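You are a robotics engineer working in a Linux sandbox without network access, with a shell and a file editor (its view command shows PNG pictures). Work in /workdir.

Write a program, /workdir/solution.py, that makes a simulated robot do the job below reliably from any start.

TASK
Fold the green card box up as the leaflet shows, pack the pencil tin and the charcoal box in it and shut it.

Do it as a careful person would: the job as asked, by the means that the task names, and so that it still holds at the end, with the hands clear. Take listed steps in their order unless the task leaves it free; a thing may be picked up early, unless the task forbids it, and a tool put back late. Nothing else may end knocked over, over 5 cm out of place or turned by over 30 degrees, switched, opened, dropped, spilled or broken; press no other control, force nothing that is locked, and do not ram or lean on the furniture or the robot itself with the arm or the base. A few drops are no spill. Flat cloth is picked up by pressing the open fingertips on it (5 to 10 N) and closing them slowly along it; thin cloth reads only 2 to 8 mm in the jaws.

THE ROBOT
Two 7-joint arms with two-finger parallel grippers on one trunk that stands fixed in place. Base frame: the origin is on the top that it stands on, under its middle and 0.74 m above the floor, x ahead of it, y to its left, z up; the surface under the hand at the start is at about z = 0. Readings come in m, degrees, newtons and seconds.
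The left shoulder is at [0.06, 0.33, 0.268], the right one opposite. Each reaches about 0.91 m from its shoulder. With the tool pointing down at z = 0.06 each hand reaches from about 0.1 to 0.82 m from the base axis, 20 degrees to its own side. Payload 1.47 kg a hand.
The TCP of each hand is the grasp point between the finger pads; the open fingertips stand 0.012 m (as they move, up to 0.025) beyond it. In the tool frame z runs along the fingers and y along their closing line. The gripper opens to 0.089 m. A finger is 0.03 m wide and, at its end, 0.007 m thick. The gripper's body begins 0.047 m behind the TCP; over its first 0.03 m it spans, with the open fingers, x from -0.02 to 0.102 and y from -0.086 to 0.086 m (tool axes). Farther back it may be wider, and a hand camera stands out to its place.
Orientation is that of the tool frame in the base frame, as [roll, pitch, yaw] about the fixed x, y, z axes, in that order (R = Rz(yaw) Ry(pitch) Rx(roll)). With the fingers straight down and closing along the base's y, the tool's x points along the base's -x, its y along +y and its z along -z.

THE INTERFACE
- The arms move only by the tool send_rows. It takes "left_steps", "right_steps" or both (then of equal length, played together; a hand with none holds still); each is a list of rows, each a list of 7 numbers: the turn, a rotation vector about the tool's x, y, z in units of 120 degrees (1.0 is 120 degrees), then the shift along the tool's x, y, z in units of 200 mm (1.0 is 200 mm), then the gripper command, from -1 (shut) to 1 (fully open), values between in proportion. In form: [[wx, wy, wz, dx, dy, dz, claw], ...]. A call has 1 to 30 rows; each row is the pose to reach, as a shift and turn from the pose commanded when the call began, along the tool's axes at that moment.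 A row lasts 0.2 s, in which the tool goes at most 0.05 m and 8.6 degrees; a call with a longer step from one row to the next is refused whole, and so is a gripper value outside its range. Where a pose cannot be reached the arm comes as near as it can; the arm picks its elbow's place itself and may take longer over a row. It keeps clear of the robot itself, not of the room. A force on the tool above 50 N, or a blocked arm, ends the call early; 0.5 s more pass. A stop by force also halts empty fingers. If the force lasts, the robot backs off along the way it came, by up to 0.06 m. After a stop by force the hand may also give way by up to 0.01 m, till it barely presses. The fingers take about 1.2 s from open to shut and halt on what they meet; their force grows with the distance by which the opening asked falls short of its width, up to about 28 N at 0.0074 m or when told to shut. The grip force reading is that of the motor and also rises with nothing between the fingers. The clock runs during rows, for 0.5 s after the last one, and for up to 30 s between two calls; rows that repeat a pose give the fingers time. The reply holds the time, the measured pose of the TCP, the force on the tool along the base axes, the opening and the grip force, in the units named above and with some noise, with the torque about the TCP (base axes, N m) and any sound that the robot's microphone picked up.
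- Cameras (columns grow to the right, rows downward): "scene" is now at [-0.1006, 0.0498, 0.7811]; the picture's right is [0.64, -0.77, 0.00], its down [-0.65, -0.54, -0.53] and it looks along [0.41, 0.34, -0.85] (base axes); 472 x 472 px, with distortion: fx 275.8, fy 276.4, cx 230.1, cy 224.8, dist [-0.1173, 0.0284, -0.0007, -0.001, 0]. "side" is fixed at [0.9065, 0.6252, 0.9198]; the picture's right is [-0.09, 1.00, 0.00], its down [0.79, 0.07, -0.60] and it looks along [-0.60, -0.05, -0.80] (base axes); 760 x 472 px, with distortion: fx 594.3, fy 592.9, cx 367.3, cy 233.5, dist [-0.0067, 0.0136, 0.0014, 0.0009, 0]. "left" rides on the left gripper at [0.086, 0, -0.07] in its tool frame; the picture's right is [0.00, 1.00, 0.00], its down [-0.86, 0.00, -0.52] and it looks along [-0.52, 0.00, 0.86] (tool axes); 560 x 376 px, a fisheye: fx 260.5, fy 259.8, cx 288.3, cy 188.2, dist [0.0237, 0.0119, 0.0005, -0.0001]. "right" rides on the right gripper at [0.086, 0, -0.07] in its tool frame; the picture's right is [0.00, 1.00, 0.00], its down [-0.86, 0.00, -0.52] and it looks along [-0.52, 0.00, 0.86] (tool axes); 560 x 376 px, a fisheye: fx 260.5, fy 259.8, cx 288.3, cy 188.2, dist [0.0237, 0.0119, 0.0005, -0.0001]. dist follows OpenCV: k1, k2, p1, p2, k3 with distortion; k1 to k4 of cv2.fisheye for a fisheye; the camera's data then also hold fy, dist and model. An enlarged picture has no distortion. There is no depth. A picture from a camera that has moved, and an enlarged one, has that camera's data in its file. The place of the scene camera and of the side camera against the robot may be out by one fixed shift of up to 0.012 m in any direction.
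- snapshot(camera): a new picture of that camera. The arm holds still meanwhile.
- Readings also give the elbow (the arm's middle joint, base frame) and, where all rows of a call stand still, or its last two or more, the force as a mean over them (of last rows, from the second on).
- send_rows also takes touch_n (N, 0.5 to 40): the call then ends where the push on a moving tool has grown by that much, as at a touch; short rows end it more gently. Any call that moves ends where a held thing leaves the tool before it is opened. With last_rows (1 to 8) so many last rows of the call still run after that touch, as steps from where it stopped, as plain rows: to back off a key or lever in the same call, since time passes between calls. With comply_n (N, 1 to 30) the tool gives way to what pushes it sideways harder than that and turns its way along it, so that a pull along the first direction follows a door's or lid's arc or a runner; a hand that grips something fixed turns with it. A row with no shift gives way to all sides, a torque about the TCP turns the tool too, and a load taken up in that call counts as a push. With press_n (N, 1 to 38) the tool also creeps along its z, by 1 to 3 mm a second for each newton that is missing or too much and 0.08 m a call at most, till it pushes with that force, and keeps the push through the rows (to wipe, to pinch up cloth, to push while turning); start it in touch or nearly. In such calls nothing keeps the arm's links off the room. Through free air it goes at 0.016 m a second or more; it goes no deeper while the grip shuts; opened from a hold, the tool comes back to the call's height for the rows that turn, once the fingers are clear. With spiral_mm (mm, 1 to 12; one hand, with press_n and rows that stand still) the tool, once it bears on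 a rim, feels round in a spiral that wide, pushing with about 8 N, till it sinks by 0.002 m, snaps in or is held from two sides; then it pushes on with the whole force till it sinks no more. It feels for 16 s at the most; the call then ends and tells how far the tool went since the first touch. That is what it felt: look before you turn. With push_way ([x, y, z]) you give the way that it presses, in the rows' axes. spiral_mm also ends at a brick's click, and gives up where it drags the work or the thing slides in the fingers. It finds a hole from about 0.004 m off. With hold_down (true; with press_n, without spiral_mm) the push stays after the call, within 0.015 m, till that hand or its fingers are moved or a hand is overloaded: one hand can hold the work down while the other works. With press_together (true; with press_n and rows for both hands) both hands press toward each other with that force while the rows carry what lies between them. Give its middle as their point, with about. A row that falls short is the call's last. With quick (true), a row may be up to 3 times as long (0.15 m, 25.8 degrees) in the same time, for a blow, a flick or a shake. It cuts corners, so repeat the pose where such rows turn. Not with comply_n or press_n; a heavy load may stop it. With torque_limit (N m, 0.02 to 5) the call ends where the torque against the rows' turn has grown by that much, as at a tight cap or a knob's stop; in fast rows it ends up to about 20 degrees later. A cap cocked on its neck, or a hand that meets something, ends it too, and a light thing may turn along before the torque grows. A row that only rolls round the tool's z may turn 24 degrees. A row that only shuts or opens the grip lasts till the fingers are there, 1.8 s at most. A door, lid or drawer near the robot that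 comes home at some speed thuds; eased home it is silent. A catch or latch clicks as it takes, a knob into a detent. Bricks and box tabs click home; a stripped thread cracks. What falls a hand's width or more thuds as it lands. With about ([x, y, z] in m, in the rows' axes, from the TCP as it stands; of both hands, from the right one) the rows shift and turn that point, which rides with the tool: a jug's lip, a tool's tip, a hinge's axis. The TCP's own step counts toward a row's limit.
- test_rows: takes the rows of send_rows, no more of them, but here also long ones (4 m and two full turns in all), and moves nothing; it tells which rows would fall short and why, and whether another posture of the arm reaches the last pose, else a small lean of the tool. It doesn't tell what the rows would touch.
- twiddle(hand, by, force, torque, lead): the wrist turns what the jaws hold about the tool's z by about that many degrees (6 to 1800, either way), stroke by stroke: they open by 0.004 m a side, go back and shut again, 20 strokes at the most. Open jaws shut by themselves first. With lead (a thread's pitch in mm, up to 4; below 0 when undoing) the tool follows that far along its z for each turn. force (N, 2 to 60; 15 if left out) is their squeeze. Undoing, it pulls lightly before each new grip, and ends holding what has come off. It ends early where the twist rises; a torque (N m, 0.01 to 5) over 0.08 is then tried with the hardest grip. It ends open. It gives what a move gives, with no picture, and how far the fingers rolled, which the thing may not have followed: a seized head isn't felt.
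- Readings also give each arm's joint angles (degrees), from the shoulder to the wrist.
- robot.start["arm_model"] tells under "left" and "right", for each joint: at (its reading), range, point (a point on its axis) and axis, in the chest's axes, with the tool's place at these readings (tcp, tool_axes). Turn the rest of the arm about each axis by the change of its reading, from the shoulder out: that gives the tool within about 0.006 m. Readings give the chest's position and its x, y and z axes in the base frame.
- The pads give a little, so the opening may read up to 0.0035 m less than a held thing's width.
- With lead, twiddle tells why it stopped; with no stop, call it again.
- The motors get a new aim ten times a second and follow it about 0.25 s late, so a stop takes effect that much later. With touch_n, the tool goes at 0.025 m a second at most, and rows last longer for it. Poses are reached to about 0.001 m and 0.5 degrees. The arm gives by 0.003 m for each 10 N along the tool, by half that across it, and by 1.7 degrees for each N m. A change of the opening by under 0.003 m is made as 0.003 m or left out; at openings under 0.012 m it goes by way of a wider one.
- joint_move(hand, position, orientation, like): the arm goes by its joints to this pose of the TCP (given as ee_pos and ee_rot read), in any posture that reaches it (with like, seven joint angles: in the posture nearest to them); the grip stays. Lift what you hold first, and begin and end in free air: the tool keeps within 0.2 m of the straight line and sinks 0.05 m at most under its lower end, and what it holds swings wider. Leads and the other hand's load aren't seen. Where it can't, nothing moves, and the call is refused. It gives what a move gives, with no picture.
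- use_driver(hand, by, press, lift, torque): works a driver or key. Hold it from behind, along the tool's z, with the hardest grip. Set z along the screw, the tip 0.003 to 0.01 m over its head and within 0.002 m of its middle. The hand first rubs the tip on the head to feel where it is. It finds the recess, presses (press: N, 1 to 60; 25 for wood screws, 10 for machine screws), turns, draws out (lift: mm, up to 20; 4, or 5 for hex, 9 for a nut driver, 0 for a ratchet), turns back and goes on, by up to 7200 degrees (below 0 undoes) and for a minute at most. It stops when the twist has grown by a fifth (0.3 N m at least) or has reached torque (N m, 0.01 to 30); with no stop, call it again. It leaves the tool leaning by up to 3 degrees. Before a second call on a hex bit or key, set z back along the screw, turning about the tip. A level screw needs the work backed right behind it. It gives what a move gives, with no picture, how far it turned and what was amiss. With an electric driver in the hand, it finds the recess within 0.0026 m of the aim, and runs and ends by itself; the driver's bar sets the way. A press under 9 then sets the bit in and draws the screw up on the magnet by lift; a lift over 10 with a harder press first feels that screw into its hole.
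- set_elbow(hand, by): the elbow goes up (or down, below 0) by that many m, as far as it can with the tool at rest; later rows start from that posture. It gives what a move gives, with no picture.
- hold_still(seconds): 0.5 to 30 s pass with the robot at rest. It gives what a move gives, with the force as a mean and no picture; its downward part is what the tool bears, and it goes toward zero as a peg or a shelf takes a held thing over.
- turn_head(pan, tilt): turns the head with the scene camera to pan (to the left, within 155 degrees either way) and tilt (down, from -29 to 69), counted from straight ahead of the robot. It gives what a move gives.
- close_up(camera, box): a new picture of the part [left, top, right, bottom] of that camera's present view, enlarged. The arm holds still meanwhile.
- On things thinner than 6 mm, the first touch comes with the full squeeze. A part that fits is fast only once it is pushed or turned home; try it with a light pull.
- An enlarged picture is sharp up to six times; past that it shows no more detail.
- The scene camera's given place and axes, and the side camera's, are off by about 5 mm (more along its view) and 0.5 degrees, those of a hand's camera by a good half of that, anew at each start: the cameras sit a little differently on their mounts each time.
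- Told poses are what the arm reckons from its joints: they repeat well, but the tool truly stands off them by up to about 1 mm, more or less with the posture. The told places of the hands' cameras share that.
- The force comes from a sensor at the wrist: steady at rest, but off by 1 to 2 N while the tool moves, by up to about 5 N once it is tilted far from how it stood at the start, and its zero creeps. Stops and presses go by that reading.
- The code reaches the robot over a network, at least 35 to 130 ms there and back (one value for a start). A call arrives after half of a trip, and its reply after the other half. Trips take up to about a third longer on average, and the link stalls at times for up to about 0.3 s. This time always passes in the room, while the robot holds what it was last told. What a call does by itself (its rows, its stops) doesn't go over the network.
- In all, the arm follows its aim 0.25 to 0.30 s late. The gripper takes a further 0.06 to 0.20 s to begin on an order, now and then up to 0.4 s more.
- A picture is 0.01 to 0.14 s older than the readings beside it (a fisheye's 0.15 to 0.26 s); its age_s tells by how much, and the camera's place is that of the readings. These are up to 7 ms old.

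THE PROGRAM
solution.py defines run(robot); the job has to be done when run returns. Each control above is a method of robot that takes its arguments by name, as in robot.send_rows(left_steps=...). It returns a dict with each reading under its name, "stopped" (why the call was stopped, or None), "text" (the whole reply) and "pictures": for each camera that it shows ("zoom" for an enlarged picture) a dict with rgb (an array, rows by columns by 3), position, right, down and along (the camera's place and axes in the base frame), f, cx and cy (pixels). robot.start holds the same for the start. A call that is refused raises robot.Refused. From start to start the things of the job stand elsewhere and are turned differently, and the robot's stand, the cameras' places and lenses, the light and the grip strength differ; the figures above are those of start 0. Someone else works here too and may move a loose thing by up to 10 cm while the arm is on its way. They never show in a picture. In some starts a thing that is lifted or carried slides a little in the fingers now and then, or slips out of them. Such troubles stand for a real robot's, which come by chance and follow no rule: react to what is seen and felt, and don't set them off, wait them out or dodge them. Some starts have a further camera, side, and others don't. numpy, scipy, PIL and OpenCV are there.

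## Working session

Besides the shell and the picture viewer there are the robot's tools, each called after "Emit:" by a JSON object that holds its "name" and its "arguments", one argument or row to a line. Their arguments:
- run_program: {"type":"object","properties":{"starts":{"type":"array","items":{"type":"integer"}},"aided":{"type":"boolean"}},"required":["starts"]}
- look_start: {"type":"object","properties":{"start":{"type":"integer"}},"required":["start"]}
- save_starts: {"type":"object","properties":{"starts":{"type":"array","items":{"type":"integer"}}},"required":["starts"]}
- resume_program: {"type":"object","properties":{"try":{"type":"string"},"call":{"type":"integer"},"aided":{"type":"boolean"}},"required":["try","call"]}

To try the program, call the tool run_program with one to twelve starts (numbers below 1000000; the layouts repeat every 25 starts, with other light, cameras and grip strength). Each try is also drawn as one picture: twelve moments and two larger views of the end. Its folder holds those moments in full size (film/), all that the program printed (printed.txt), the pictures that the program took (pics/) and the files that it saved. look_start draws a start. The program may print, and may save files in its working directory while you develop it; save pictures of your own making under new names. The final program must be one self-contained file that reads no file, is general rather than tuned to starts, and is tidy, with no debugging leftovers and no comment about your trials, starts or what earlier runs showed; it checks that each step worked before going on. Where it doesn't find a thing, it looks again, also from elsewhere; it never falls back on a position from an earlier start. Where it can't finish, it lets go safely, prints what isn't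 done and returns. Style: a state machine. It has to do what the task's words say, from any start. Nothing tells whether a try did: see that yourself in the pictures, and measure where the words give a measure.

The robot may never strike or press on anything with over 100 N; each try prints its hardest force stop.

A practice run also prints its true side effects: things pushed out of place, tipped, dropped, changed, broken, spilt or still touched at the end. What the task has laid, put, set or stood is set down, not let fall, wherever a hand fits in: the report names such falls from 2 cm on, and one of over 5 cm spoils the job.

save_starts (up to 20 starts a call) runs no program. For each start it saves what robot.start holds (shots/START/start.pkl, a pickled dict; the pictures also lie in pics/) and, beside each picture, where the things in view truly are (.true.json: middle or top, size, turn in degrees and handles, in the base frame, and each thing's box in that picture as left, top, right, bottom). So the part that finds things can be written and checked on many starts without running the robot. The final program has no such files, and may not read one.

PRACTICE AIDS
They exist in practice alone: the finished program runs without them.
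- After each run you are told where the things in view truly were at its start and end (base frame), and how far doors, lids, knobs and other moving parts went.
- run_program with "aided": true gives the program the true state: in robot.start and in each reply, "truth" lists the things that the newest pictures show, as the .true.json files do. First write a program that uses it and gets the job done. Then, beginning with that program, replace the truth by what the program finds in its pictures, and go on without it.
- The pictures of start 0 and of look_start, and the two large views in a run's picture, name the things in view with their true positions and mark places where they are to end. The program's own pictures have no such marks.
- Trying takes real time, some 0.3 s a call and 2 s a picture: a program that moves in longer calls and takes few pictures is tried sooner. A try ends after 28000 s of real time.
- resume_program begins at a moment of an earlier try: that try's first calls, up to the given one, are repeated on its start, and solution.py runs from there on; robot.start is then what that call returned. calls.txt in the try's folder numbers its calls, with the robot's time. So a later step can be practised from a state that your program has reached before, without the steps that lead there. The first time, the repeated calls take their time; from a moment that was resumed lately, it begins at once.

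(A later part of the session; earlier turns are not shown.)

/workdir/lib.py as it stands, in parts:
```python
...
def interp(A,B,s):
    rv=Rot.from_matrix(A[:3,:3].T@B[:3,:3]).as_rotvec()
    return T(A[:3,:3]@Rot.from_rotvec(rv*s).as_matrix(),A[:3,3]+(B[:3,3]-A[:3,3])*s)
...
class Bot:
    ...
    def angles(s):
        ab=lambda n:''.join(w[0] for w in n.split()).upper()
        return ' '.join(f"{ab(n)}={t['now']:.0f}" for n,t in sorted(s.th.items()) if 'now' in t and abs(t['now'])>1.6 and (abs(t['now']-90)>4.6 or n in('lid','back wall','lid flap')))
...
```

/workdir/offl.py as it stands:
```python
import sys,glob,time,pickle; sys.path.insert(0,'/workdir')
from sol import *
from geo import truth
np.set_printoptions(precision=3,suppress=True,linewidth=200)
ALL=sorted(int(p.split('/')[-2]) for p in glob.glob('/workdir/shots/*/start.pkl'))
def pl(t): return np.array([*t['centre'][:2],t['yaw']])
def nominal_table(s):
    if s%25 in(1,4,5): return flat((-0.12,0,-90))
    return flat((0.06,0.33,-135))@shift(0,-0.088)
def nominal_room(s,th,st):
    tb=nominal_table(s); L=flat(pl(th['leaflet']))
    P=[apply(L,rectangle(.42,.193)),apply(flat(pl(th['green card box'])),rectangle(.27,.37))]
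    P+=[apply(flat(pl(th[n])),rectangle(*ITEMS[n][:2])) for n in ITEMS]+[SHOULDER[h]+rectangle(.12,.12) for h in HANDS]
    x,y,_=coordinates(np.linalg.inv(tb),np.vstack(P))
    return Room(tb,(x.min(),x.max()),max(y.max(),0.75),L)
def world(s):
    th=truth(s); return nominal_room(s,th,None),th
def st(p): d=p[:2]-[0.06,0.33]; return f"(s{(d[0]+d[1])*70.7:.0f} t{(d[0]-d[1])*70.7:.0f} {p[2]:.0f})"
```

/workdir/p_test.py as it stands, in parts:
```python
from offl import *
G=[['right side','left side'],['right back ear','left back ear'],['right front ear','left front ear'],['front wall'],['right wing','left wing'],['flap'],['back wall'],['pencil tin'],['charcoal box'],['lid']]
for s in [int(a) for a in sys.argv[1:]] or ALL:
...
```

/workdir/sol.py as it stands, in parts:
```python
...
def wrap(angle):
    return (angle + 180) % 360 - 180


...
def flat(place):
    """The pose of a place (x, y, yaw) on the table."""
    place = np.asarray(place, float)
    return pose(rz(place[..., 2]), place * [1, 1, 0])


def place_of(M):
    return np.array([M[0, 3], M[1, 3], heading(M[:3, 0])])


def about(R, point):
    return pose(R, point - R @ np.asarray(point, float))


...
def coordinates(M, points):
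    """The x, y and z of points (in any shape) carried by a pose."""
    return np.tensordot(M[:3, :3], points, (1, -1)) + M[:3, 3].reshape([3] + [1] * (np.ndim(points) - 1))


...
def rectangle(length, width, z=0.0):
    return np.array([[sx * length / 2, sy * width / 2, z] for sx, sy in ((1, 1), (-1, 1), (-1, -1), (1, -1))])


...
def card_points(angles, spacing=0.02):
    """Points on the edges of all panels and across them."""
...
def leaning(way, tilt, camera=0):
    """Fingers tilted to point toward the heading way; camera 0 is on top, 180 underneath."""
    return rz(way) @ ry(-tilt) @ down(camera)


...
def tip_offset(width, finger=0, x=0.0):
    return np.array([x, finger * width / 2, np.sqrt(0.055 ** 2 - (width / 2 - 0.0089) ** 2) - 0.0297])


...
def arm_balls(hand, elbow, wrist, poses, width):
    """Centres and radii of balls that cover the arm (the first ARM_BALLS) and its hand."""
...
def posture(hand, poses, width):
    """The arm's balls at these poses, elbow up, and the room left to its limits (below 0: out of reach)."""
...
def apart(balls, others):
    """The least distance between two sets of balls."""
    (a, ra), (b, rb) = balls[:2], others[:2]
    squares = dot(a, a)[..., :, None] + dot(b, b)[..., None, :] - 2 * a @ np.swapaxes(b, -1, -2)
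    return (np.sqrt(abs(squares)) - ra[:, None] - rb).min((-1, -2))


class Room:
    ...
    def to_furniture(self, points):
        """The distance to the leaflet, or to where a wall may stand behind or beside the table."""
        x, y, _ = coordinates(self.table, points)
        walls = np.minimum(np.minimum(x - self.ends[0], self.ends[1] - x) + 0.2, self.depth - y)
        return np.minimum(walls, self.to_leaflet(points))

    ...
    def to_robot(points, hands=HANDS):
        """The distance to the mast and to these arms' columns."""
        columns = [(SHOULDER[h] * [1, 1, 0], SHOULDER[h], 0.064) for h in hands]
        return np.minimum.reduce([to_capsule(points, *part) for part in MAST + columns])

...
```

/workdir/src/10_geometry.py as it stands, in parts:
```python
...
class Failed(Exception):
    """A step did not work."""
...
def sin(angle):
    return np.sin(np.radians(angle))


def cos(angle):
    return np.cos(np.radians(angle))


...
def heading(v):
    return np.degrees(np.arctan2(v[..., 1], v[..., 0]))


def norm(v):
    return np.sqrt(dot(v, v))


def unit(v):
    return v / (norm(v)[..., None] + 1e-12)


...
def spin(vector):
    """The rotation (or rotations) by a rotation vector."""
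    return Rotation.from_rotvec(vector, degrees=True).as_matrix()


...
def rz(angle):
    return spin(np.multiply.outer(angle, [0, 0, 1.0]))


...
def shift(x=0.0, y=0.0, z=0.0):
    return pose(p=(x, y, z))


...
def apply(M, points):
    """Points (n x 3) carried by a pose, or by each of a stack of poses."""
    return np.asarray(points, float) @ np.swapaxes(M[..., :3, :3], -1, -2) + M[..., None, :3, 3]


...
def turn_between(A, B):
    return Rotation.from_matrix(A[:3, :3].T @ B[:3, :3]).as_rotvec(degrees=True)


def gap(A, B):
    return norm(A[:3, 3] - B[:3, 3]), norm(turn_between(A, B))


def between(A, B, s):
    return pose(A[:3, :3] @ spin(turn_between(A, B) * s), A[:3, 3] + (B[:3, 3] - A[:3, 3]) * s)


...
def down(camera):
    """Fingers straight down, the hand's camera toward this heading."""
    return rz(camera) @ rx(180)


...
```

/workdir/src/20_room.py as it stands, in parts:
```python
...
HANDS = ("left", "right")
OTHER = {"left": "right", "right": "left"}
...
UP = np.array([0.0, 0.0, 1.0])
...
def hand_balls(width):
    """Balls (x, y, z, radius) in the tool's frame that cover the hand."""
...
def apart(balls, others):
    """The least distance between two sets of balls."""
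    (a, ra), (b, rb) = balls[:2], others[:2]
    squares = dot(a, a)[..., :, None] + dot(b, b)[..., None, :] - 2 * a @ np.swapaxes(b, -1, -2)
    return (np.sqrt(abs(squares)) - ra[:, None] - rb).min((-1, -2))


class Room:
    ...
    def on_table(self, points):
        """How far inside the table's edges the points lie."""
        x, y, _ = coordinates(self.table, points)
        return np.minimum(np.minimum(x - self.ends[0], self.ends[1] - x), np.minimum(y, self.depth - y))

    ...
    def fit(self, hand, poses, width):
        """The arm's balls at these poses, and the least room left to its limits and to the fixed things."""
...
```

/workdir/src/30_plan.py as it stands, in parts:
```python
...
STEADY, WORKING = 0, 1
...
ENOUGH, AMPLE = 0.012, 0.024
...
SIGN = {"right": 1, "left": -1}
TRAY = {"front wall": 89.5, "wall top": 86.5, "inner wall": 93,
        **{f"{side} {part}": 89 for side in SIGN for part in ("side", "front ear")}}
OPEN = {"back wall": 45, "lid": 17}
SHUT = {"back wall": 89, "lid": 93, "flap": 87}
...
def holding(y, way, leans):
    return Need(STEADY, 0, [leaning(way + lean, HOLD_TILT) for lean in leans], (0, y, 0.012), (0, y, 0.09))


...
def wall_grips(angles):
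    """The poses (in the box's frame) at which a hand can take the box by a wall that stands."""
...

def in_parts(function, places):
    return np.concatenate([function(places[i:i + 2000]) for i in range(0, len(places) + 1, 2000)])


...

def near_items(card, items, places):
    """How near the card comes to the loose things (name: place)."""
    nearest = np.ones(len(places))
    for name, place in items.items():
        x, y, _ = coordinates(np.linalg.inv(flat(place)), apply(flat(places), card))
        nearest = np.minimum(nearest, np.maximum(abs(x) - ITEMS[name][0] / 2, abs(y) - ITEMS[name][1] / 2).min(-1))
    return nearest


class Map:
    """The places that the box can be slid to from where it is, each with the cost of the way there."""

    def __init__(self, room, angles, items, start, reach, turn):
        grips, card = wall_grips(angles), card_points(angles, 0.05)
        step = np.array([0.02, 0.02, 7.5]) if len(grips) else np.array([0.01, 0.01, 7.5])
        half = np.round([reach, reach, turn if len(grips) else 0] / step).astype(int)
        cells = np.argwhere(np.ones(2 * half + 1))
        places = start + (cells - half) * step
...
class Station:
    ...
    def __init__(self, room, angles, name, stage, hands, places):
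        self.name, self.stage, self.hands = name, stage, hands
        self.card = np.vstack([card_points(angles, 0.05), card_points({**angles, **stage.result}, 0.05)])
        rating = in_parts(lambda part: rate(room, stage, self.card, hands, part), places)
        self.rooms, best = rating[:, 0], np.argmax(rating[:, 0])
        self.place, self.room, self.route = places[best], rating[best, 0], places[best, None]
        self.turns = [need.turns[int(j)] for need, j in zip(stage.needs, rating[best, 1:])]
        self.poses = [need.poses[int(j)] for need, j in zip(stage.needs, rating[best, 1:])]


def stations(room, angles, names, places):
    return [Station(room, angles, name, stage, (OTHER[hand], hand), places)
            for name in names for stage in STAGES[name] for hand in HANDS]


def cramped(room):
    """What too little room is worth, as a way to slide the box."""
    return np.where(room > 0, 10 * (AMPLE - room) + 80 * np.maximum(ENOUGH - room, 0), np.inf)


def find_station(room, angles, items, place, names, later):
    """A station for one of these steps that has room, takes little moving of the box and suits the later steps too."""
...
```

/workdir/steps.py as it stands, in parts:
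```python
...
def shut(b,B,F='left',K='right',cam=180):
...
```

```bash
cd /workdir
sed -i 's/PACKED_Y = .*/PACKED_Y = {"pencil tin": -0.023, "charcoal box": 0.04}/' src/10_geometry.py
cat > src/40_arms.py <<'EOF'
# ---------------------------------------------------------------------------------- moving the arms

def polar(hand, M):
    """A pose as azimuth, radius and height about the shoulder, the fingers' lean (two numbers) and their roll."""
    offset = M[:3, 3] - SHOULDER[hand]
    R = rz(-heading(offset)) @ M[:3, :3]
    lean = unit(np.cross(-UP, R[:, 2])) * np.degrees(np.arccos(np.clip(-R[2, 2], -1, 1)))
    return np.array([heading(offset), norm(offset[:2]), M[2, 3], lean[0], lean[1], heading(spin(lean).T @ R[:, 0])])


def from_polar(hand, q):
    azimuth, radius, height, _, _, roll = q.T
    position = np.stack([radius * cos(azimuth), radius * sin(azimuth), height], -1) + SHOULDER[hand] * [1, 1, 0]
    return pose(rz(azimuth) @ spin(q[:, 3:] * [1, 1, 0]) @ down(roll), position)


def rows_between(a, b):
    """About how many rows it takes from one polar pose to another."""
    azimuth, radius, height, lean_x, lean_y, roll = (b - a).T
    length = np.sqrt((np.radians(azimuth) * (a + b).T[1] / 2) ** 2 + radius ** 2 + height ** 2)
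    return np.maximum(length / 0.038, np.sqrt(lean_x ** 2 + lean_y ** 2 + (azimuth + roll) ** 2) / 7.6) + 0.1 * length / 0.038


class Arms:
    """Both arms: their last readings and orders, straight moves, and ways round what stands in the room."""

    def __init__(self, robot):
        self.robot, self.reading, self.heard = robot, robot.start, ""
        self.aim = {hand: self.pose(hand) for hand in HANDS}
        self.opening = {hand: self.width(hand) for hand in HANDS}
        self.room, self.clutter = None, np.array([[0, 0, -1.0]])
        self.busy, self.loaded = None, None

    def call(self, control, **arguments):
        try:
            reply = getattr(self.robot, control)(**arguments)
        except self.robot.Refused as refusal:
            raise Failed(f"{control} was refused: {refusal}") from refusal
        self.reading = {**self.reading, **reply}
        self.heard += str(reply.get("heard", ""))
        return reply

    def pose(self, hand):
        turn = Rotation.from_euler("xyz", self.reading[f"{hand}_ee_rot"], degrees=True)
        return pose(turn.as_matrix(), self.reading[f"{hand}_ee_pos"])

    def width(self, hand):
        return self.reading[f"{hand}_gripper_width"]

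    def force(self, hand):
        return np.array(self.reading[f"{hand}_ft_force"])

    def balls(self, hand):
        M, width = self.pose(hand), self.width(hand)
        return arm_balls(hand, np.array(self.reading[f"{hand}_elbow"]), posture(hand, M, width)[0][ARM_BALLS - 1], M, width)

    def wait(self, seconds):
        self.call("hold_still", seconds=float(seconds))

    def row(self, hand, goal, width):
        aim = self.aim[hand]
        step = aim[:3, :3].T @ (goal[:3, 3] - aim[:3, 3])
        return np.r_[turn_between(aim, goal) / 120, step / 0.2, np.clip(width / 0.0445 - 1, -1, 1)]

    def move(self, hand, *waypoints, step=0.04, turn=8.0, pause=0, **options):
        """Goes straight through poses or (pose, opening) pairs. Tells whether touch_n ended the move."""
        track, start, opening = [], self.aim[hand], self.opening[hand]
        for waypoint in waypoints:
            goal, width = waypoint if isinstance(waypoint, tuple) else (waypoint, opening)
            distance, angle = gap(start, goal)
            n = int(np.ceil(max(distance / step, angle / turn, abs(width - opening) / 0.015, 1) - 1e-6))
            track += [(between(start, goal, i / n), opening + (width - opening) * i / n) for i in range(1, n + 1)]
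            start, opening = goal, width
        track += [(start, opening)] * pause
        for _ in range(len(track) + 5):
            rows = list(itertools.takewhile(lambda r: abs(r).max() <= 1, (self.row(hand, *entry) for entry in track[:30])))
            stopped = self.call("send_rows", **{f"{hand}_steps": np.array(rows).tolist()}, **options)["stopped"]
            done = len(rows)
            if stopped and (number := re.search(r"row (\d+)", stopped)):
                done = min(int(number.group(1)), done)
            self.aim[hand], self.opening[hand] = track[done - 1]
            if stopped or "press_n" in options:
                self.aim[hand] = self.pose(hand)
            if stopped and "touch_n" in options and "as much as" in stopped:
                return True
            if stopped and ("left the tool" not in stopped or hand == self.loaded):
                raise Failed(f"the {hand} arm was stopped: {stopped}")
            track = track[done - 1 if stopped else done:]
            if not track:
                return False
        raise Failed(f"the {hand} arm keeps being stopped")

    def arrive(self, hand, tolerance=0.0012):
        """Makes sure, in free air, that the hand is where it was sent."""
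        goal = self.aim[hand]
        for attempt in range(3):
            distance, angle = gap(self.pose(hand), goal)
            if distance < tolerance * (1 + attempt) and angle < 0.7 * (1 + attempt):
                return
            self.aim[hand] = self.pose(hand)
            if attempt == 2 or distance > 0.05:
                raise Failed(f"the {hand} hand doesn't get to where it was sent")
            self.move(hand, goal, step=0.01, pause=1)

    def grip(self, hand, width):
        self.move(hand, (self.aim[hand], width), pause=2)
        return self.width(hand)

    def lift(self, hand, height, step=0.02):
        """Straight up, to a TCP at least that high."""
        self.move(hand, shift(z=max(0, height - self.aim[hand][2, 3])) @ self.aim[hand], step=step)
        self.aim[hand] = self.pose(hand)

    def clearance(self, hand, poses, width, others):
        """The room left at each pose, also toward the things on the table and a set of balls."""
        centres, radii, free = self.room.fit(hand, poses, width)
        tool = centres[:, ARM_BALLS:], radii[ARM_BALLS:]
        if hand == self.loaded:
            load = apply(poses, [(0.045, 0, 0.005), (-0.045, 0, 0.005)])
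            tool = np.hstack([tool[0], load]), np.r_[tool[1], 0.028, 0.028]
            free = np.minimum(free, np.minimum(self.room.to_furniture(load), self.room.to_robot(load)).min(-1) - 0.028)
        free = np.minimum.reduce([free, (tool[0][..., 2] - tool[1]).min(-1), apart(tool, (self.clutter, 0.005))])
        return free if others is None else np.minimum(free, apart((centres, radii), others))

    def way(self, hand, goal, width, others):
        """The quickest of many ways to the goal that keeps clear, as a list of poses, or None."""
        ends, random = np.array([polar(hand, self.aim[hand]), polar(hand, goal)]), np.random.default_rng(0)
        vias = ends + random.random((700, 2, 1)) ** 3 * (ends[::-1] - ends) * 0.6
        scale = np.linspace(0, 1, len(vias))[:, None] ** 0.7
        vias += random.normal(size=vias.shape) * scale[..., None] * [10, 0, 0, 5, 5, 15]
        vias[..., 1] += scale * (random.uniform(0.22, 0.5, vias.shape[:2]) - vias[..., 1]) * (random.random(vias.shape[:2]) < 0.6)
        vias[..., 2] = np.minimum(vias[..., 2] + scale * random.uniform(0, 0.4, vias.shape[:2]), max(TRAVEL_Z, ends[:, 2].max()))
        effort = rows_between(ends[0], vias[:, 0]) + rows_between(vias[:, 0], vias[:, 1]) + rows_between(vias[:, 1], ends[1])
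        at_ends = self.clearance(hand, np.array([self.aim[hand], goal]), width, others)
        for i in np.argsort(effort + (10 * vias[..., 2].sum(1) if hand == self.loaded else 0)):
            corners = [ends[0], *vias[i], ends[1]]
            steps = [np.linspace(a, b, int(rows_between(a, b) + 1.5) + 1)[1:] for a, b in zip(corners, corners[1:])]
            poses = from_polar(hand, np.vstack(steps))
            away = norm(poses[:, None, :3, 3] - [self.aim[hand][:3, 3], goal[:3, 3]])
            if (self.clearance(hand, poses, width, others) >= np.minimum(0.012, (at_ends - 0.003 + 0.1 * away).min(1))).all():
                return list(poses)
        return None

    def follow(self, hand, path, width):
        self.move(hand, *[(M, width) for M in path[:1]], *path[1:], step=0.025 if hand == self.loaded else 0.045, turn=8.4)
        self.arrive(hand)

    def give_way(self, hand, balls):
        """Takes the arm to the nearest resting pose that is clear of these balls."""
        now, width = polar(hand, self.aim[hand]), self.opening[hand]
        rests = np.array(list(itertools.product(range(-135, 136, 15), (0.27, 0.34, 0.42, 0.5, 0.6), (0.2, TRAVEL_Z), [0], [0],
                                                {np.clip(now[5], -140, 140), now[5] / 2})))
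        poses = from_polar(hand, rests)
        good = np.nonzero((self.clearance(hand, poses, width, None) > 0.015) & (apart(posture(hand, poses, width), balls) > 0.03))[0]
        for i in good[np.argsort(rows_between(now, rests[good]))][:6]:
            if path := self.way(hand, poses[i], width, self.balls(OTHER[hand])):
                return self.follow(hand, path, width)
        raise Failed(f"the {hand} arm finds nowhere to rest")

    def travel(self, hand, goal, width, then=()):
        """Takes the hand to the goal. An idle other arm gives way, also to the poses that then follow."""
        other, wide = OTHER[hand], max(width, self.width(hand))
        self.aim[hand] = self.pose(hand)
        path = self.way(hand, goal, wide, self.balls(other))
        needed = posture(hand, np.array([goal, *then]), wide)
        if other != self.busy and (not path or apart(needed, self.balls(other)).min() < 0.015):
            centres, radii, _ = posture(hand, np.array([*(self.way(hand, goal, wide, None) or [goal]), *then]), wide)
            self.give_way(other, (centres.reshape(-1, 3), np.tile(radii, len(centres))))
            path = self.way(hand, goal, wide, self.balls(other))
        if not path:
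            raise Failed(f"the {hand} arm finds no clear way")
        self.follow(hand, path, width)


EOF
grep -h -o 'stopped in row[^|]*' runs/*/printed.txt | sed 's/[0-9.]\+/N/g' | sort | uniq -c | sort -rn | head; grep -h '"stopped\|stopped' runs/04[0-9]*/calls.txt | sed 's/^[0-9 ]*//' | cut -c1-250 | sed 's/[0-9.]\+/N/g' | sort | uniq -c | sort -rn | head; tail -5 runs/040_start10/calls.txt | cut -c1-300
```

```text
     16 stopped in row N (left hand): the force on the tool changed by as much as was asked; the commanded pose now lies on the row's line, as far along as the tool got
     12 stopped in row N (left hand): the force on the tool passed its limit at N N (the readings are from after the stop); the commanded pose is now the measured one
     10 stopped in row N (left hand): the held thing left the tool; the commanded pose is now the measured one
      5 stopped in row N (left hand) the force on the tool changed by as much as was asked; the commanded pose now lies on the row's line, as far along as the tool got
      3 stopped in row N (left hand): the held thing left the tool; the commanded pose is now the measured one 
      2 stopped in row N (right hand): the arm was blocked; the commanded pose is now the measured one
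      2 stopped in row N (right hand) the force on the tool changed by as much as was asked; the commanded pose now lies on the row's line, as far along as the tool got
      2 stopped in row N (left hand): the force on the tool changed by as much as was asked; the commanded pose now lies on the row's line, as far along as the tool got 
      1 stopped in row N (right hand) the held thing left the tool; the commanded pose is now the measured one
      1 stopped in row N (left hand): the held thing left the tool; the commanded pose is now the measured one [-N, N, N, N, N, N, N] [N N N] [N N N] [N, -N, N]
39 104.5 s send_rows
40 106.3 s send_rows
41 106.3 s close_up
42 110.8 s send_rows
43 113.3 s send_rows
```

```bash
cd /workdir && cat > src/60_skills.py <<'EOF'
# ---------------------------------------------------------------------------------- handiwork

HOLD_FORCE, DRAG_FORCE = 26, 8
FOLDS = {"side": (148, 8, 4.5), "wing": (157, 8, 4.5), "flap": (112, 1, 16)}    # over-fold to, seconds there, hand's tilt


class Hands:
    """What the hands do to the box and to the loose things."""

    def __init__(self, arms, eyes):
        self.arms, self.eyes = arms, eyes
        self.holding, self.push_way = None, None
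        self.follows = 0.65

    def box(self):
        return self.eyes.box()

    # -- holding the card down

    def hold(self, station):
        hand, R, point = station.hands[STEADY], station.turns[0], station.stage.needs[0].points[0]
        if self.holding == (hand, R.tolist(), point.tolist()):
            return False
        self.release()
        arms, B = self.arms, self.box()

        def at(z):
            return B @ tip(R, (*point[:2], z), x=-0.015)

        arms.travel(hand, at(0.09), 0, [at(0.004)])
        if arms.move(hand, at(0.012), step=0.005, touch_n=6):
            raise Failed("something is in the holding hand's way")
        arms.move(hand, at(0.004), step=0.003)
        fingers = at(0)[:3, 2]
        self.push_way = unit(-UP - 0.35 * unit(fingers * [1, 1, 0]))
        arms.busy, self.holding = hand, (hand, R.tolist(), point.tolist())
        arms.move(hand, pause=10, press_n=HOLD_FORCE, hold_down=True, push_way=(at(0)[:3, :3].T @ self.push_way).tolist())
        if arms.force(hand)[2] < HOLD_FORCE / 2:
            raise Failed("the holding hand doesn't bear on the card")
        self.eyes.tie(hand)
        return True

    def release(self):
        """Tells whether a hand was holding the card down."""
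        if not self.holding:
            return False
        arms, hand, self.holding = self.arms, self.holding[0], None
        self.eyes.tie(None)
        arms.busy, arms.aim[hand] = None, arms.pose(hand)
        eased = pose(p=-0.018 * self.push_way) @ arms.aim[hand]
        arms.move(hand, eased, shift(z=0.08) @ eased, step=0.02)
        arms.arrive(hand, 0.003)
        return True

    # -- folding

    def land(self, hand, at, then):
        """Sets the fingertips on the table and tells at what height they met it; at(z) is the pose for a height."""
        arms = self.arms
        arms.travel(hand, *at(0.085), then)
        if arms.move(hand, at(0.025), at(0.007), step=0.005, touch_n=5):
            raise Failed("the fingers came down on something")
        arms.arrive(hand)
        arms.move(hand, at(-0.004), step=0.003, touch_n=1.5)
        height = arms.aim[hand][2, 3] - at(0)[0][2, 3]
        if height > 0.0026:
            raise Failed("the fingers came down on the card")
        return height

    def fold(self, station):
        """Lifts a panel by its edge, folds it well past upright so that the crease takes a set, and lets it spring back."""
        arms, hand, name, need = self.arms, station.hands[WORKING], station.name, station.stage.needs[1]
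        goal, seconds, last_tilt = FOLDS[name.split()[-1]]
        goal += self.eyes.shortfall.get(name, 0)
        crease, outline = PANELS[name][1:]
        first, last = apply(np.linalg.inv(crease), need.points[:2])
        length, crease = apply(np.linalg.inv(crease), outline)[:, 0].max(), crease @ shift(y=first[1])
        R, slide, width = crease[:3, :3].T @ station.turns[1], last[1] - first[1], need.width
        finger, radius = np.sign(R[0, 1]), (length + CARD) * sin(39) + 0.001

        def at(u, z, v=0.0, tilt=4.5):
            return self.box() @ crease @ tip(ry(tilt) @ R, (u, v, z), width, finger), width

        def lifting(angle):
            return at(length * cos(angle) - 0.0015 * sin(angle) - 0.011, table + (length + CARD) * sin(angle))

        def over(angle):
            return at(radius * cos(angle) + 0.0015 * sin(angle), table + 0.0015 + radius * sin(angle) - 0.0015 * cos(angle),
                      np.interp(angle, [85, 115], [0, slide]), last_tilt)

        def folded():
            u, _, z = apply(np.linalg.inv(self.box() @ crease) @ arms.pose(hand), [tip_offset(arms.width(hand), finger)])[0]
            return np.degrees(np.arctan2(z - table - 0.0015, u) + np.arcsin(0.0015 / np.hypot(u, z)))

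        table = self.land(hand, lambda z: at(length + 0.012, z), self.box() @ station.poses[1])
        if self.eyes.angles[name] < 45:
            for top in (30, 39, 39, 39, 39):
                arms.move(hand, at(length + 0.002, table), at(length - 0.0055, table), *map(lifting, np.linspace(0, top, 9)), pause=3)
                if top > 35 and 2 < arms.force(hand) @ (self.box() @ crease)[:3, 0] < 9:
                    break
                arms.move(hand, at(length + 0.008, table + length * sin(top)), at(length + 0.008, table + 0.0005), pause=1)
            else:
                raise Failed(f"the {name} doesn't come up")
        else:
            arms.move(hand, at(length + 0.008, table + radius))
        arms.move(hand, at(0.002, table + radius, tilt=last_tilt), step=0.005, turn=3, pause=1)
        angle = goal
        arms.move(hand, *map(over, np.linspace(90, angle, 9)[1:]), step=0.02, pause=1)
        while folded() < goal - 1 and angle < goal + 20:
            angle += min(8, 1.2 * (goal - folded()))
            arms.move(hand, over(angle), pause=2)
        arms.wait(seconds)
        arms.move(hand, *map(over, np.arange(angle - 15, 114, -15)),
                  *[at(u, z, slide, last_tilt) for u, z in ((0, radius), (0.012, radius), (0.025, 0.085))], step=0.02)

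    def ear(self, station):
        """Sweeps an ear round its upright crease with the shut fingers, then sets its side wall upright again."""
        arms, hand, R, B = self.arms, station.hands[WORKING], station.turns[1], self.box()
        s, end = np.sign(station.stage.needs[1].points[0, :2])

        def at(angle, off=0.0015, z=0.01):
            along, outward = np.array([-s * sin(angle), end * cos(angle), 0]), np.array([s * cos(angle), end * sin(angle), 0])
            corner = np.clip(4 * R.T @ outward, -1, 1) * [0.015, 0.012, 0]
            return B @ tip(R, np.array([s * 0.0865, end * 0.0782, z]) + 0.042 * along + off * outward + R @ corner)

        def beside(x, z):
            return B @ tip(R, (s * (x + (0.015 if abs(R[0, 0]) > 0.5 else 0.012)), end * 0.05, z))

        start = np.clip(self.eyes.angles[station.name], 0, 60)
        arms.travel(hand, at(start, 0.022, 0.075), 0, B @ station.poses[1])
        if arms.move(hand, at(start, 0.022), step=0.005, touch_n=5):
            raise Failed("the fingers came down on something")
        arms.move(hand, *map(at, np.linspace(start, 90, 8)), *map(at, np.linspace(90, 152, 7)[1:]))
        arms.wait(5)
        arms.move(hand, *map(at, np.linspace(152, 70, 5)[1:]), at(70, z=0.075), beside(0.11, 0.075), beside(0.11, 0.035))
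        arms.move(hand, beside(0.085, 0.035), step=0.01, pause=1)
        arms.move(hand, beside(0.11, 0.035), beside(0.11, 0.085), step=0.02)

    def front_wall(self, station):
        """Stands the front wall up, rolls its top and the inner wall over the ears, and presses the tabs into their slots."""
        arms, hand, crease = self.arms, station.hands[WORKING], PANELS["front wall"][1]
        R, length = crease[:3, :3].T @ station.turns[1], 0.1025
        outer = np.sign(R[0, 1])

        def at(u, z, tilt=6.5, width=0.04, finger=outer):
            return self.box() @ crease @ tip(ry(tilt) @ R, (u, 0, z), width, finger), width

        def arc(hinge, radius, angles):
            return [at(hinge + radius * cos(a) - 0.0015 * sin(a), table + (radius + 0.002) * sin(a)) for a in angles]

        def top(angle, depth=0.0):
            return at(-0.002 - 0.021 * sin(angle) + (0.002 - depth) * cos(angle),
                      0.0507 + 0.021 * cos(angle) + (0.002 - depth) * sin(angle), 2)

        def inner(u, z, tilt=0.0, width=0.028):
            return at(u, z, tilt, width, -outer)

        def rolling(angle):
            u, z = -0.0066 - 0.041 * cos(angle) - 0.0005 * sin(angle), 0.0515 - 0.041 * sin(angle) + 0.0005 * cos(angle)
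            across = np.array([0.002 - u, z - np.interp(angle, [10, 68], [0.025, 0.0135])])
            return inner(u, z, heading(across), norm(across))

        if self.eyes.angles["front wall"] < 25:
            table = self.land(hand, lambda z: at(length + 0.012, z), self.box() @ station.poses[1])
            for _ in range(3):
                enter = [at(u, table) for u in (length + 0.002, length - 0.0055, length - 0.011)]
                arms.move(hand, *enter, *arc(0.0525, 0.039, np.linspace(0, 48, 11)), pause=1)
                arms.move(hand, at(length + 0.008, table + 0.029), at(length + 0.008, table + 0.0005), pause=1)
                arms.move(hand, *enter, *arc(0, length - 0.013, np.r_[0, np.linspace(0, 45, 12)]), pause=3)
                if 1 < arms.force(hand) @ (self.box() @ crease)[:3, 0] < 8:
                    break
                arms.move(hand, at(length + 0.008, 0.065), at(length + 0.008, table + 0.0005), pause=1)
            else:
                raise Failed("the front wall doesn't come up")
            arms.move(hand, at(0.03, 0.07), at(0, 0.071), step=0.01, pause=1)
            arms.move(hand, *[top(a, 0.007) for a in np.linspace(0, 75, 13)[1:]])
            arms.wait(8)
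            arms.move(hand, *map(top, (60, 30, 0)), at(0.04, 0.085), at(0.08, 0.085), inner(0.055, 0.085, 38, 0.054), pause=1)
        else:
            arms.travel(hand, *inner(0.08, 0.1, 38, 0.054), self.box() @ station.poses[1])
            arms.move(hand, inner(0.055, 0.085, 38, 0.054))
        path = ((0.02, 0.084), (-0.005, 0.082), (-0.027, 0.074), (-0.042, 0.06))
        arms.move(hand, *[inner(u, z, 38, 0.054) for u, z in path], step=0.008, pause=1)
        arms.move(hand, *map(rolling, (10, 25, 40, 55)), step=0.004, turn=4, pause=1)
        arms.move(hand, inner(-0.022, 0.012), inner(-0.0235, 0.0048), step=0.004, pause=1)
        arms.move(hand, inner(-0.006, 0.0075, width=0), pause=3)
        pinched = arms.width(hand)
        arms.move(hand, inner(-0.018, 0.007, width=0.032), pause=1)
        arms.move(hand, inner(-0.018, 0.085, width=0.032), step=0.02)
        if pinched > 0.0125:
            raise Failed("the inner wall doesn't come home")
        arms.move(hand, inner(-0.008, 0.075, width=0), inner(-0.008, 0.06, width=0), pause=1)
        arms.move(hand, inner(-0.008, 0.05, width=0), step=0.003, touch_n=2)
        arms.move(hand, pause=20, press_n=15)
        arms.lift(hand, 0.11)

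    def back_wall(self, station):
        """One hand tips the tray, the other reaches under the lid and carries it up and over to set the back wall's crease."""
        arms, (steady, hand), B = self.arms, station.hands, self.box()
        grip = tip(station.turns[0], (0, FRONT_WALL_Y, 0.03))

        def at(y, z):
            return B @ tip(station.turns[1], (0, y, z))

        self.take_wall(steady, grip, B @ station.poses[0])
        B = self.box()
        arms.travel(hand, at(0.36, 0.1), 0, B @ station.poses[1])
        arms.move(steady, B @ shift(z=0.002) @ about(rx(12), (0, -0.083, 0)) @ grip, turn=3)
        arms.move(hand, at(0.36, 0.015), at(0.268, 0.015), step=0.025, pause=1)
        arms.move(steady, B @ grip, turn=3, pause=1)
        path = ((0.268, 0.03), (0.262, 0.055), (0.245, 0.085), (0.22, 0.11), (0.19, 0.13), (0.165, 0.135),
                (0.16, 0.1), (0.145, 0.06), (0.135, 0.03), (0.115, 0.033), (0.1, 0.038), (0.085, 0.04))
        arms.move(hand, *[at(y, z) for y, z in path], step=0.01)
        arms.wait(8)
        arms.move(hand, at(0.13, 0.04), at(0.18, 0.06), at(0.22, 0.08), at(0.26, 0.12), step=0.02)
        self.leave_wall(steady)

    def lid(self, station):
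        """One hand swings the lid over and down; the other backs the box, then tucks the flap in behind the front wall."""
        arms, (steady, hand), B = self.arms, station.hands, self.box()

        def face(y, z, tilt):
            return B @ tip(leaning(90, tilt, 180), (0, y, z), x=-0.015)

        def on_lid(wall, lid, along):
            way, out = np.array([0, cos(wall + lid), sin(wall + lid)]), np.array([0, sin(wall + lid), -cos(wall + lid)])
            hinge = np.array([0, 0.0815 + 0.0494 * cos(wall), 0.0015 + 0.0494 * sin(wall)])
            return B @ tip(station.turns[1], hinge + along * way + 0.008 * out)

        def swing(*path):
            steps = [q for a, b in zip(path, path[1:]) for q in np.linspace(a, b, 5)[1:]]
            arms.move(hand, *[on_lid(*q) for q in steps], step=0.02, pause=1)

        arms.travel(steady, face(-0.12, 0.11, 25), 0, B @ station.poses[0])
        if arms.move(steady, face(-0.11, 0.04, 25), step=0.005, touch_n=5):
            raise Failed("the fingers came down on something")
        arms.move(steady, face(-0.084, 0.04, 25), step=0.01)
        arms.busy = steady
        wall, lid = self.eyes.angles["back wall"], self.eyes.angles["lid"]
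        arms.travel(hand, B @ shift(y=0.03) @ np.linalg.inv(B) @ on_lid(wall - 3, lid - 7, 0.085), 0, B @ station.poses[1])
        swing((wall - 3, lid - 7, 0.085), (max(wall, 60), max(lid, 22), 0.08), (max(wall, 78), max(lid, 22), 0.075),
              (90, max(lid, 22), 0.07), (90, max(lid, 40), 0.064), (90, 55, 0.06), (90, 65, 0.058), (90, 73, 0.058))
        arms.move(steady, face(-0.1, 0.04, 25), face(-0.1, 0.058, 10), step=0.01)
        arms.move(steady, face(-0.068, 0.058, 10), step=0.003, pause=1)
        swing((90, 73, 0.058), (90, 78, 0.059), (90, 83, 0.06), (90, 88, 0.061), (90, 92, 0.062))
        arms.move(steady, face(-0.11, 0.06, 10), step=0.01)
        swing((90, 92, 0.062), (90, 97, 0.064), (90, 102, 0.066))
        arms.wait(3)
        arms.lift(hand, 0.15, step=0.01)
        arms.lift(steady, 0.13)
        arms.busy = None

    # -- moving the box

    def take_wall(self, hand, grip, then):
        arms, M = self.arms, self.box() @ grip
        arms.travel(hand, shift(z=0.06) @ M, 0.035, then)
        if arms.move(hand, M, step=0.005, touch_n=4):
            raise Failed("the fingers came down on the wall")
        arms.busy = hand
        if not 0.0005 < arms.grip(hand, 0) < 0.013:
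            raise Failed("the fingers don't hold the wall")
        self.eyes.tie(hand)

    def leave_wall(self, hand):
        self.eyes.tie(None)
        self.arms.busy = None
        self.arms.grip(hand, 0.035)
        self.arms.lift(hand, 0.12)

    def slide(self, route):
        """Takes the box by a wall and slides it along the route, as far as one grip reaches."""
        def reached(choice):
            free = self.arms.room.fit(choice[0], flat(route) @ choice[1], 0.035)[2]
            count = np.argmin(np.r_[free > 0, False])
            return count, min(free[:count].min(initial=1), ENOUGH), choice[0] in self.eyes.mounts

        hand, grip = max(itertools.product(HANDS, wall_grips(self.eyes.angles)), key=reached)
        route = route[:reached((hand, grip))[0]]
        if len(route) < 2:
            raise Failed("no grip takes the box along its way")
        card = apply(flat(route[::2]), card_points(self.eyes.angles, 0.05)).reshape(-1, 3)
        if apart(self.arms.balls(OTHER[hand]), (card, 0.0)) < 0.03:
            self.arms.give_way(OTHER[hand], (card, 0.0))
        self.take_wall(hand, grip, flat(route) @ grip)
        self.arms.move(hand, *flat(route[1:]) @ grip, step=0.015, turn=4, pause=1)
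        self.leave_wall(hand)
        self.eyes.place = route[-1]

    def drag(self, route):
        """Draws the flat blank some way along the route with the open fingertips; it follows them only in part."""
        arms, B = self.arms, self.box()
        wanted = (route[norm(route[:, :2] - route[0, :2]) < 0.08][-1] - route[0]) * [1, 1, 0]
        stroke = wanted / self.follows
        spots = apply(B, [(x, y, CARD) for x, y in ((0, 0), (0.04, 0), (-0.04, 0), (0, -0.06), (0, 0.08), (0, -0.11), (0, 0.2))])
        spots = spots[arms.room.on_table(spots) > 0.05] - (stroke - wanted) / 2
        strokes = np.array([[tip(down(camera), spot + s * stroke, 0.06) for s in (0, 0.5, 1)]
                            for spot in spots for camera in range(0, 360, 30)])
        free = np.array([arms.room.fit(hand, strokes, 0.06)[2].min(-1) for hand in HANDS])
        which, best = np.unravel_index(np.argmax(np.minimum(free, AMPLE)), free.shape)
        if free.max() <= 0:
            raise Failed("no hand can draw the blank along its way")
        hand, start = HANDS[which], strokes[best, 0]
        arms.travel(hand, shift(z=0.05) @ start, 0.06, strokes[best])
        arms.move(hand, shift(z=0.012) @ start, step=0.02)
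        arms.move(hand, shift(z=-0.004) @ start, step=0.004, touch_n=2)
        arms.move(hand, pause=8, press_n=DRAG_FORCE)
        arms.move(hand, pose(p=stroke) @ arms.aim[hand], step=0.005, pause=1, press_n=DRAG_FORCE)
        arms.lift(hand, 0.08)
        self.eyes.place = route[0] + wanted
        self.eyes.look_at_box()
        if norm(stroke) > 0.03:
            self.follows = np.clip(dot(self.eyes.place - route[0], stroke) / dot(stroke, stroke), 0.5, 0.9)

    # -- the loose things

    def pick(self, name, hand, grasps):
        """Takes the thing up by one of these grasps (poses in its own frame) and tells by which."""
        arms, width = self.arms, ITEMS[name][1]
        self.eyes.look_at_item(name, hand)
        free = self.grasp_room(name, hand, grasps, self.eyes.items[name][None])[0]
        if free.max() <= 0:
            raise Failed(f"the {hand} hand can't get at the {name}")
        grasp = grasps[np.argmax(np.minimum(free, ENOUGH))]
        M = flat(self.eyes.items[name]) @ grasp
        arms.travel(hand, shift(z=0.06) @ M, width + 0.028, [M])
        if arms.move(hand, M, step=0.005, touch_n=4):
            raise Failed(f"the fingers came down on the {name}")
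        if not -0.005 < arms.grip(hand, 0) - width < 0.003:
            raise Failed(f"the fingers don't hold the {name}")
        arms.loaded = hand
        self.eyes.forget(name)
        arms.move(hand, shift(z=0.04) @ M, step=0.015)
        return grasp

    def grasp_room(self, name, hand, grasps, places):
        """For each place of the thing and each grasp, the room that the hand has."""
        poses = flat(places)[:, None] @ grasps
        centres, radii, free = self.arms.room.fit(hand, poses, ITEMS[name][1] + 0.028)
        return np.minimum(free, apart((centres, radii), (self.eyes.solid_points(without=name), 0.0)))

    def put(self, name, hand, M, height):
        """Carries the thing to that height above the pose, sets it down there and lets go."""
        arms, width = self.arms, ITEMS[name][1]
        arms.travel(hand, shift(z=height) @ M, 0, [M])
        if arms.width(hand) < width - 0.006:
            raise Failed(f"the {name} is no longer in the fingers")
        arms.move(hand, shift(z=-0.006) @ M, step=0.004, touch_n=3)
        if arms.aim[hand][2, 3] - M[2, 3] > 0.014:
            raise Failed(f"the {name} came down on something")
        arms.loaded = None
        arms.grip(hand, width + 0.01)
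        arms.move(hand, shift(z=height + 0.01) @ arms.aim[hand], step=0.015)


def item_grasps(name, tilts):
    """Grasps across the thing's width, in its own frame, the plainest first."""
    return np.array([tip(ry(tilt) @ down(camera), (x, 0, 0.003 + 0.015 * sin(abs(tilt))), ITEMS[name][1])
                     for tilt in tilts for x in (0, 0.02, -0.02) for camera in (0, 180)])


EOF
cat > src/70_job.py <<'EOF'
# ---------------------------------------------------------------------------------- the state machine

STEPS = (("right side", "left side"), ("right back ear", "left back ear"), ("right front ear", "left front ear"),
         ("front wall",), ("right wing", "left wing"), ("flap",), ("back wall",), ("pencil tin",), ("charcoal box",), ("lid",))
GOOD_ANGLES = {"side": (85, 95), "ear": (78, 100), "wing": (88, 104), "flap": (45, 80), "back wall": (32, 75),
               "front wall": (84, 95), "wall top": (78, 98), "inner wall": (84, 102), "lid": (87, 100)}
TRIES = 6


class Job:
    """Each state is a method that does its part and returns the next state."""

    def __init__(self, robot):
        self.arms = Arms(robot)
        self.eyes = Eyes(self.arms)
        self.hands = Hands(self.arms, self.eyes)
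        self.done, self.station, self.obstacle = set(), None, None
        self.failures, self.moves = 0, 0

    def remaining(self):
        return [names for group in STEPS if (names := [name for name in group if name not in self.done])]

    def survey(self):
        self.eyes.survey()
        return self.choose

    def choose(self):
        """Picks the next step and where to do it."""
        if not self.remaining():
            return self.finish
        now, *later = self.remaining()
        eyes = self.eyes
        self.station = find_station(self.arms.room, eyes.angles, eyes.loose(), place_of(eyes.box()), now, sum(later, []))
        self.obstacle = next((name for name, place in eyes.loose().items() if self.station.room_for(name, place[None])[0] < 0.01), None)
        if (self.obstacle or len(self.station.route) > 1) and self.hands.release():
            eyes.look_at_box()
            return self.choose
        if self.obstacle:
            return self.clear
        if len(self.station.route) > 1:
            return self.shift_box
        return self.pack if self.station.name in ITEMS else self.crease

    def clear(self):
        """Puts a loose thing out of the way."""
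        self.count_move()
        self.park(self.obstacle, HANDS)
        return self.choose

    def shift_box(self):
        self.count_move()
        if len(wall_grips(self.eyes.angles)):
            self.hands.slide(self.station.route)
            self.eyes.look_at_box()
        else:
            self.hands.drag(self.station.route)
        return self.choose

    def crease(self):
        hands, station = self.hands, self.station
        kind = station.name.split()[-1]
        if station.name in ("back wall", "lid"):
            if hands.release():
                self.eyes.look_at_box()
                return self.choose
            (hands.lid if kind == "lid" else hands.back_wall)(station)
            return self.check
        if hands.hold(station):
            self.eyes.look_at_box()
        if norm(self.eyes.box()[:2, 3] - station.place[:2]) > 0.012:
            raise Failed("the box is not where it was")
        {"ear": hands.ear, "wall": hands.front_wall}.get(kind, hands.fold)(station)
        return self.check

    def check(self):
        """Looks whether the creases of the last step stand as they should."""
        name, result = self.station.name, self.station.stage.result
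        self.eyes.look_at_box(result)
        for panel in (panel for panel in result if panel == name or name == "front wall" and "wall" in panel):
            low, high = GOOD_ANGLES.get(panel) or GOOD_ANGLES[panel.split()[-1]]
            if not low <= self.eyes.angles[panel] <= high:
                raise Failed(f"the {panel} stands at {self.eyes.angles[panel]:.0f} degrees")
        return self.step_done(name)

    def pack(self):
        hands, name, hand = self.hands, self.station.name, self.station.hands[WORKING]
        if hands.release():
            self.eyes.look_at_box()
            return self.choose
        grasps = item_grasps(name, [0])[:2]
        if hands.grasp_room(name, hand, grasps, self.eyes.items[name][None]).max() < 0.004:
            self.count_move()
            self.park(name, [hand])
            return self.choose
        hands.pick(name, hand, grasps)
        target = self.eyes.box() @ shift(y=PACKED_Y[name], z=CARD)
        hands.put(name, hand, target @ tip(self.station.turns[0], (0, 0, 0.003), ITEMS[name][1]), 0.075)
        self.eyes.check_packed(name, place_of(target))
        return self.step_done(name)

    def park(self, name, takers):
        """Moves a loose thing to where it is in nobody's way and one of these hands can take it up."""
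        hands, room, eyes = self.hands, self.arms.room, self.eyes
        start, grasps = eyes.items[name], item_grasps(name, (0, 15, -15, 30, -30))
        free = np.array([hands.grasp_room(name, hand, grasps, start[None])[0] for hand in HANDS])
        if free.max() <= 0:
            raise Failed(f"no hand can get at the {name}")
        hand = HANDS[np.argmax(np.minimum(free, ENOUGH).max(1) + 0.001 * free[:, :6].max(1))]
        grasp = hands.pick(name, hand, grasps)
        places = np.array([(x, y, start[2] + turn) for x in np.arange(-0.2, 0.8, 0.03) for y in np.arange(-0.9, 0.9, 0.03)
                           for turn in range(0, 360, 30)])
        corners = apply(flat(places), rectangle(*ITEMS[name][:2]))
        places = places[np.minimum(room.on_table(corners), room.to_furniture(corners)).min(-1) > 0.03]
        places = places[in_parts(lambda part: hands.grasp_room(name, hand, grasp[None], part)[:, 0], places) > ENOUGH]
        takeable = [in_parts(lambda part: hands.grasp_room(name, taker, grasps[:2], part).max(1), places) for taker in takers]
        places = places[np.max(takeable, 0) > AMPLE]
        away = np.minimum(self.station.room_for(name, places), near_item(name, places, eyes.solid_points(without=name)))
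        cost = norm((places - start) * [1, 1, 0]) + 0.0005 * abs(wrap(places[:, 2] - start[2])) + 3 * np.maximum(0.16 - away, 0)
        if not len(places) or away[np.argmin(cost)] < 0.025:
            raise Failed(f"found no place for the {name}")
        hands.put(name, hand, flat(places[np.argmin(cost)]) @ grasp, 0.04)
        eyes.remember(name, places[np.argmin(cost)])

    def count_move(self):
        self.moves += 1
        if self.moves > 25:
            raise Failed("things don't come to lie where they should")

    def step_done(self, name):
        self.done.add(name)
        self.failures = self.moves = 0
        return self.choose

    def recover(self):
        """After a failure: hands off, then a fresh look at everything."""
        self.let_go()
        if self.arms.room is None:
            return self.survey
        self.eyes.look_at_box(self.station.stage.result if self.station else {})
        return self.choose

    def let_go(self):
        arms = self.arms
        if hand := arms.loaded:
            arms.loaded = None
            if arms.width(hand) > 0.02:
                arms.move(hand, shift(z=0.02 - arms.pose(hand)[2, 3]) @ arms.pose(hand), step=0.005, touch_n=3)
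        for hand in HANDS:
            if not self.hands.holding or hand != self.hands.holding[0]:
                arms.aim[hand] = arms.pose(hand)
                if arms.reading[f"{hand}_grip_force"] > 10 and arms.width(hand) > 0.0005:
                    arms.grip(hand, arms.width(hand) + 0.015)
                arms.lift(hand, 0.12)
        self.hands.release()
        self.eyes.tie(None)
        arms.busy = None

    def finish(self):
        self.let_go()


def run(robot):
    job = Job(robot)
    state = job.survey
    while state:
        try:
            state = state()
        except Failed as failure:
            print(f"Trouble: {failure}.")
            job.failures += 1
            state = job.recover if job.failures < TRIES else job.finish if job.failures == TRIES else None
    missing = sum(job.remaining(), [])
    print(f"Not done: {', '.join(missing)}." if missing else "The box is folded, packed and shut.")
EOF
python3 - <<'EOF'
s=open('/workdir/src/30_plan.py').read()
i=s.index('def near_items'); j=s.index('class Map')
s=s[:i]+'''def near_item(name, places, points, radii=0.0):
    """How near these points or balls come to a loose thing at each of its places."""
    def nearest(part):
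        outside = abs(apply(np.linalg.inv(flat(part)), points)) - np.array(ITEMS[name]) * [0.5, 0.5, 1]
        return (norm(np.maximum(outside, 0)) - radii).min(-1)

    return in_parts(nearest, places, 200)


def near_items(card, items, places):
    """How near the card, at each of its places, comes to the loose things (name: place)."""
    nearest = np.ones(len(places))
    for name, place in items.items():
        x, y, _ = coordinates(np.linalg.inv(flat(place)), apply(flat(places), card))
        nearest = np.minimum(nearest, np.maximum(abs(x) - ITEMS[name][0] / 2, abs(y) - ITEMS[name][1] / 2).min(-1))
    return nearest


'''+s[j:]
s=s.replace('''def in_parts(function, places):
    return np.concatenate([function(places[i:i + 2000]) for i in range(0, len(places) + 1, 2000)])''','''def in_parts(function, places, size=2000):
    return np.concatenate([function(places[i:i + size]) for i in range(0, max(len(places), 1), size)])''')
s=s.replace('''        self.poses = [need.poses[int(j)] for need, j in zip(stage.needs, rating[best, 1:])]
''','''        self.poses = [need.poses[int(j)] for need, j in zip(stage.needs, rating[best, 1:])]

    def room_for(self, name, places):
        """How far a loose thing at these places is from the box on its route, and from the hands at their work."""
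        card = apply(flat(np.vstack([self.route[:-1:3], self.place])), self.card).reshape(-1, 3)
        nearest = near_item(name, places, card)
        for need, poses in zip(self.stage.needs, self.poses):
            balls = hand_balls(need.width)
            centres = apply(flat(self.place) @ poses, balls[:, :3]).reshape(-1, 3)
            nearest = np.minimum(nearest, near_item(name, places, centres, np.tile(balls[:, 3], len(poses))))
        return nearest
''')
open('/workdir/src/30_plan.py','w').write(s)
s=open('/workdir/src/20_room.py').read()
s=s.replace("- ra[:, None] - rb)","- ra[:, None] - rb)")
open('/workdir/src/20_room.py','w').write(s)
EOF
```

```text
(no output)
```

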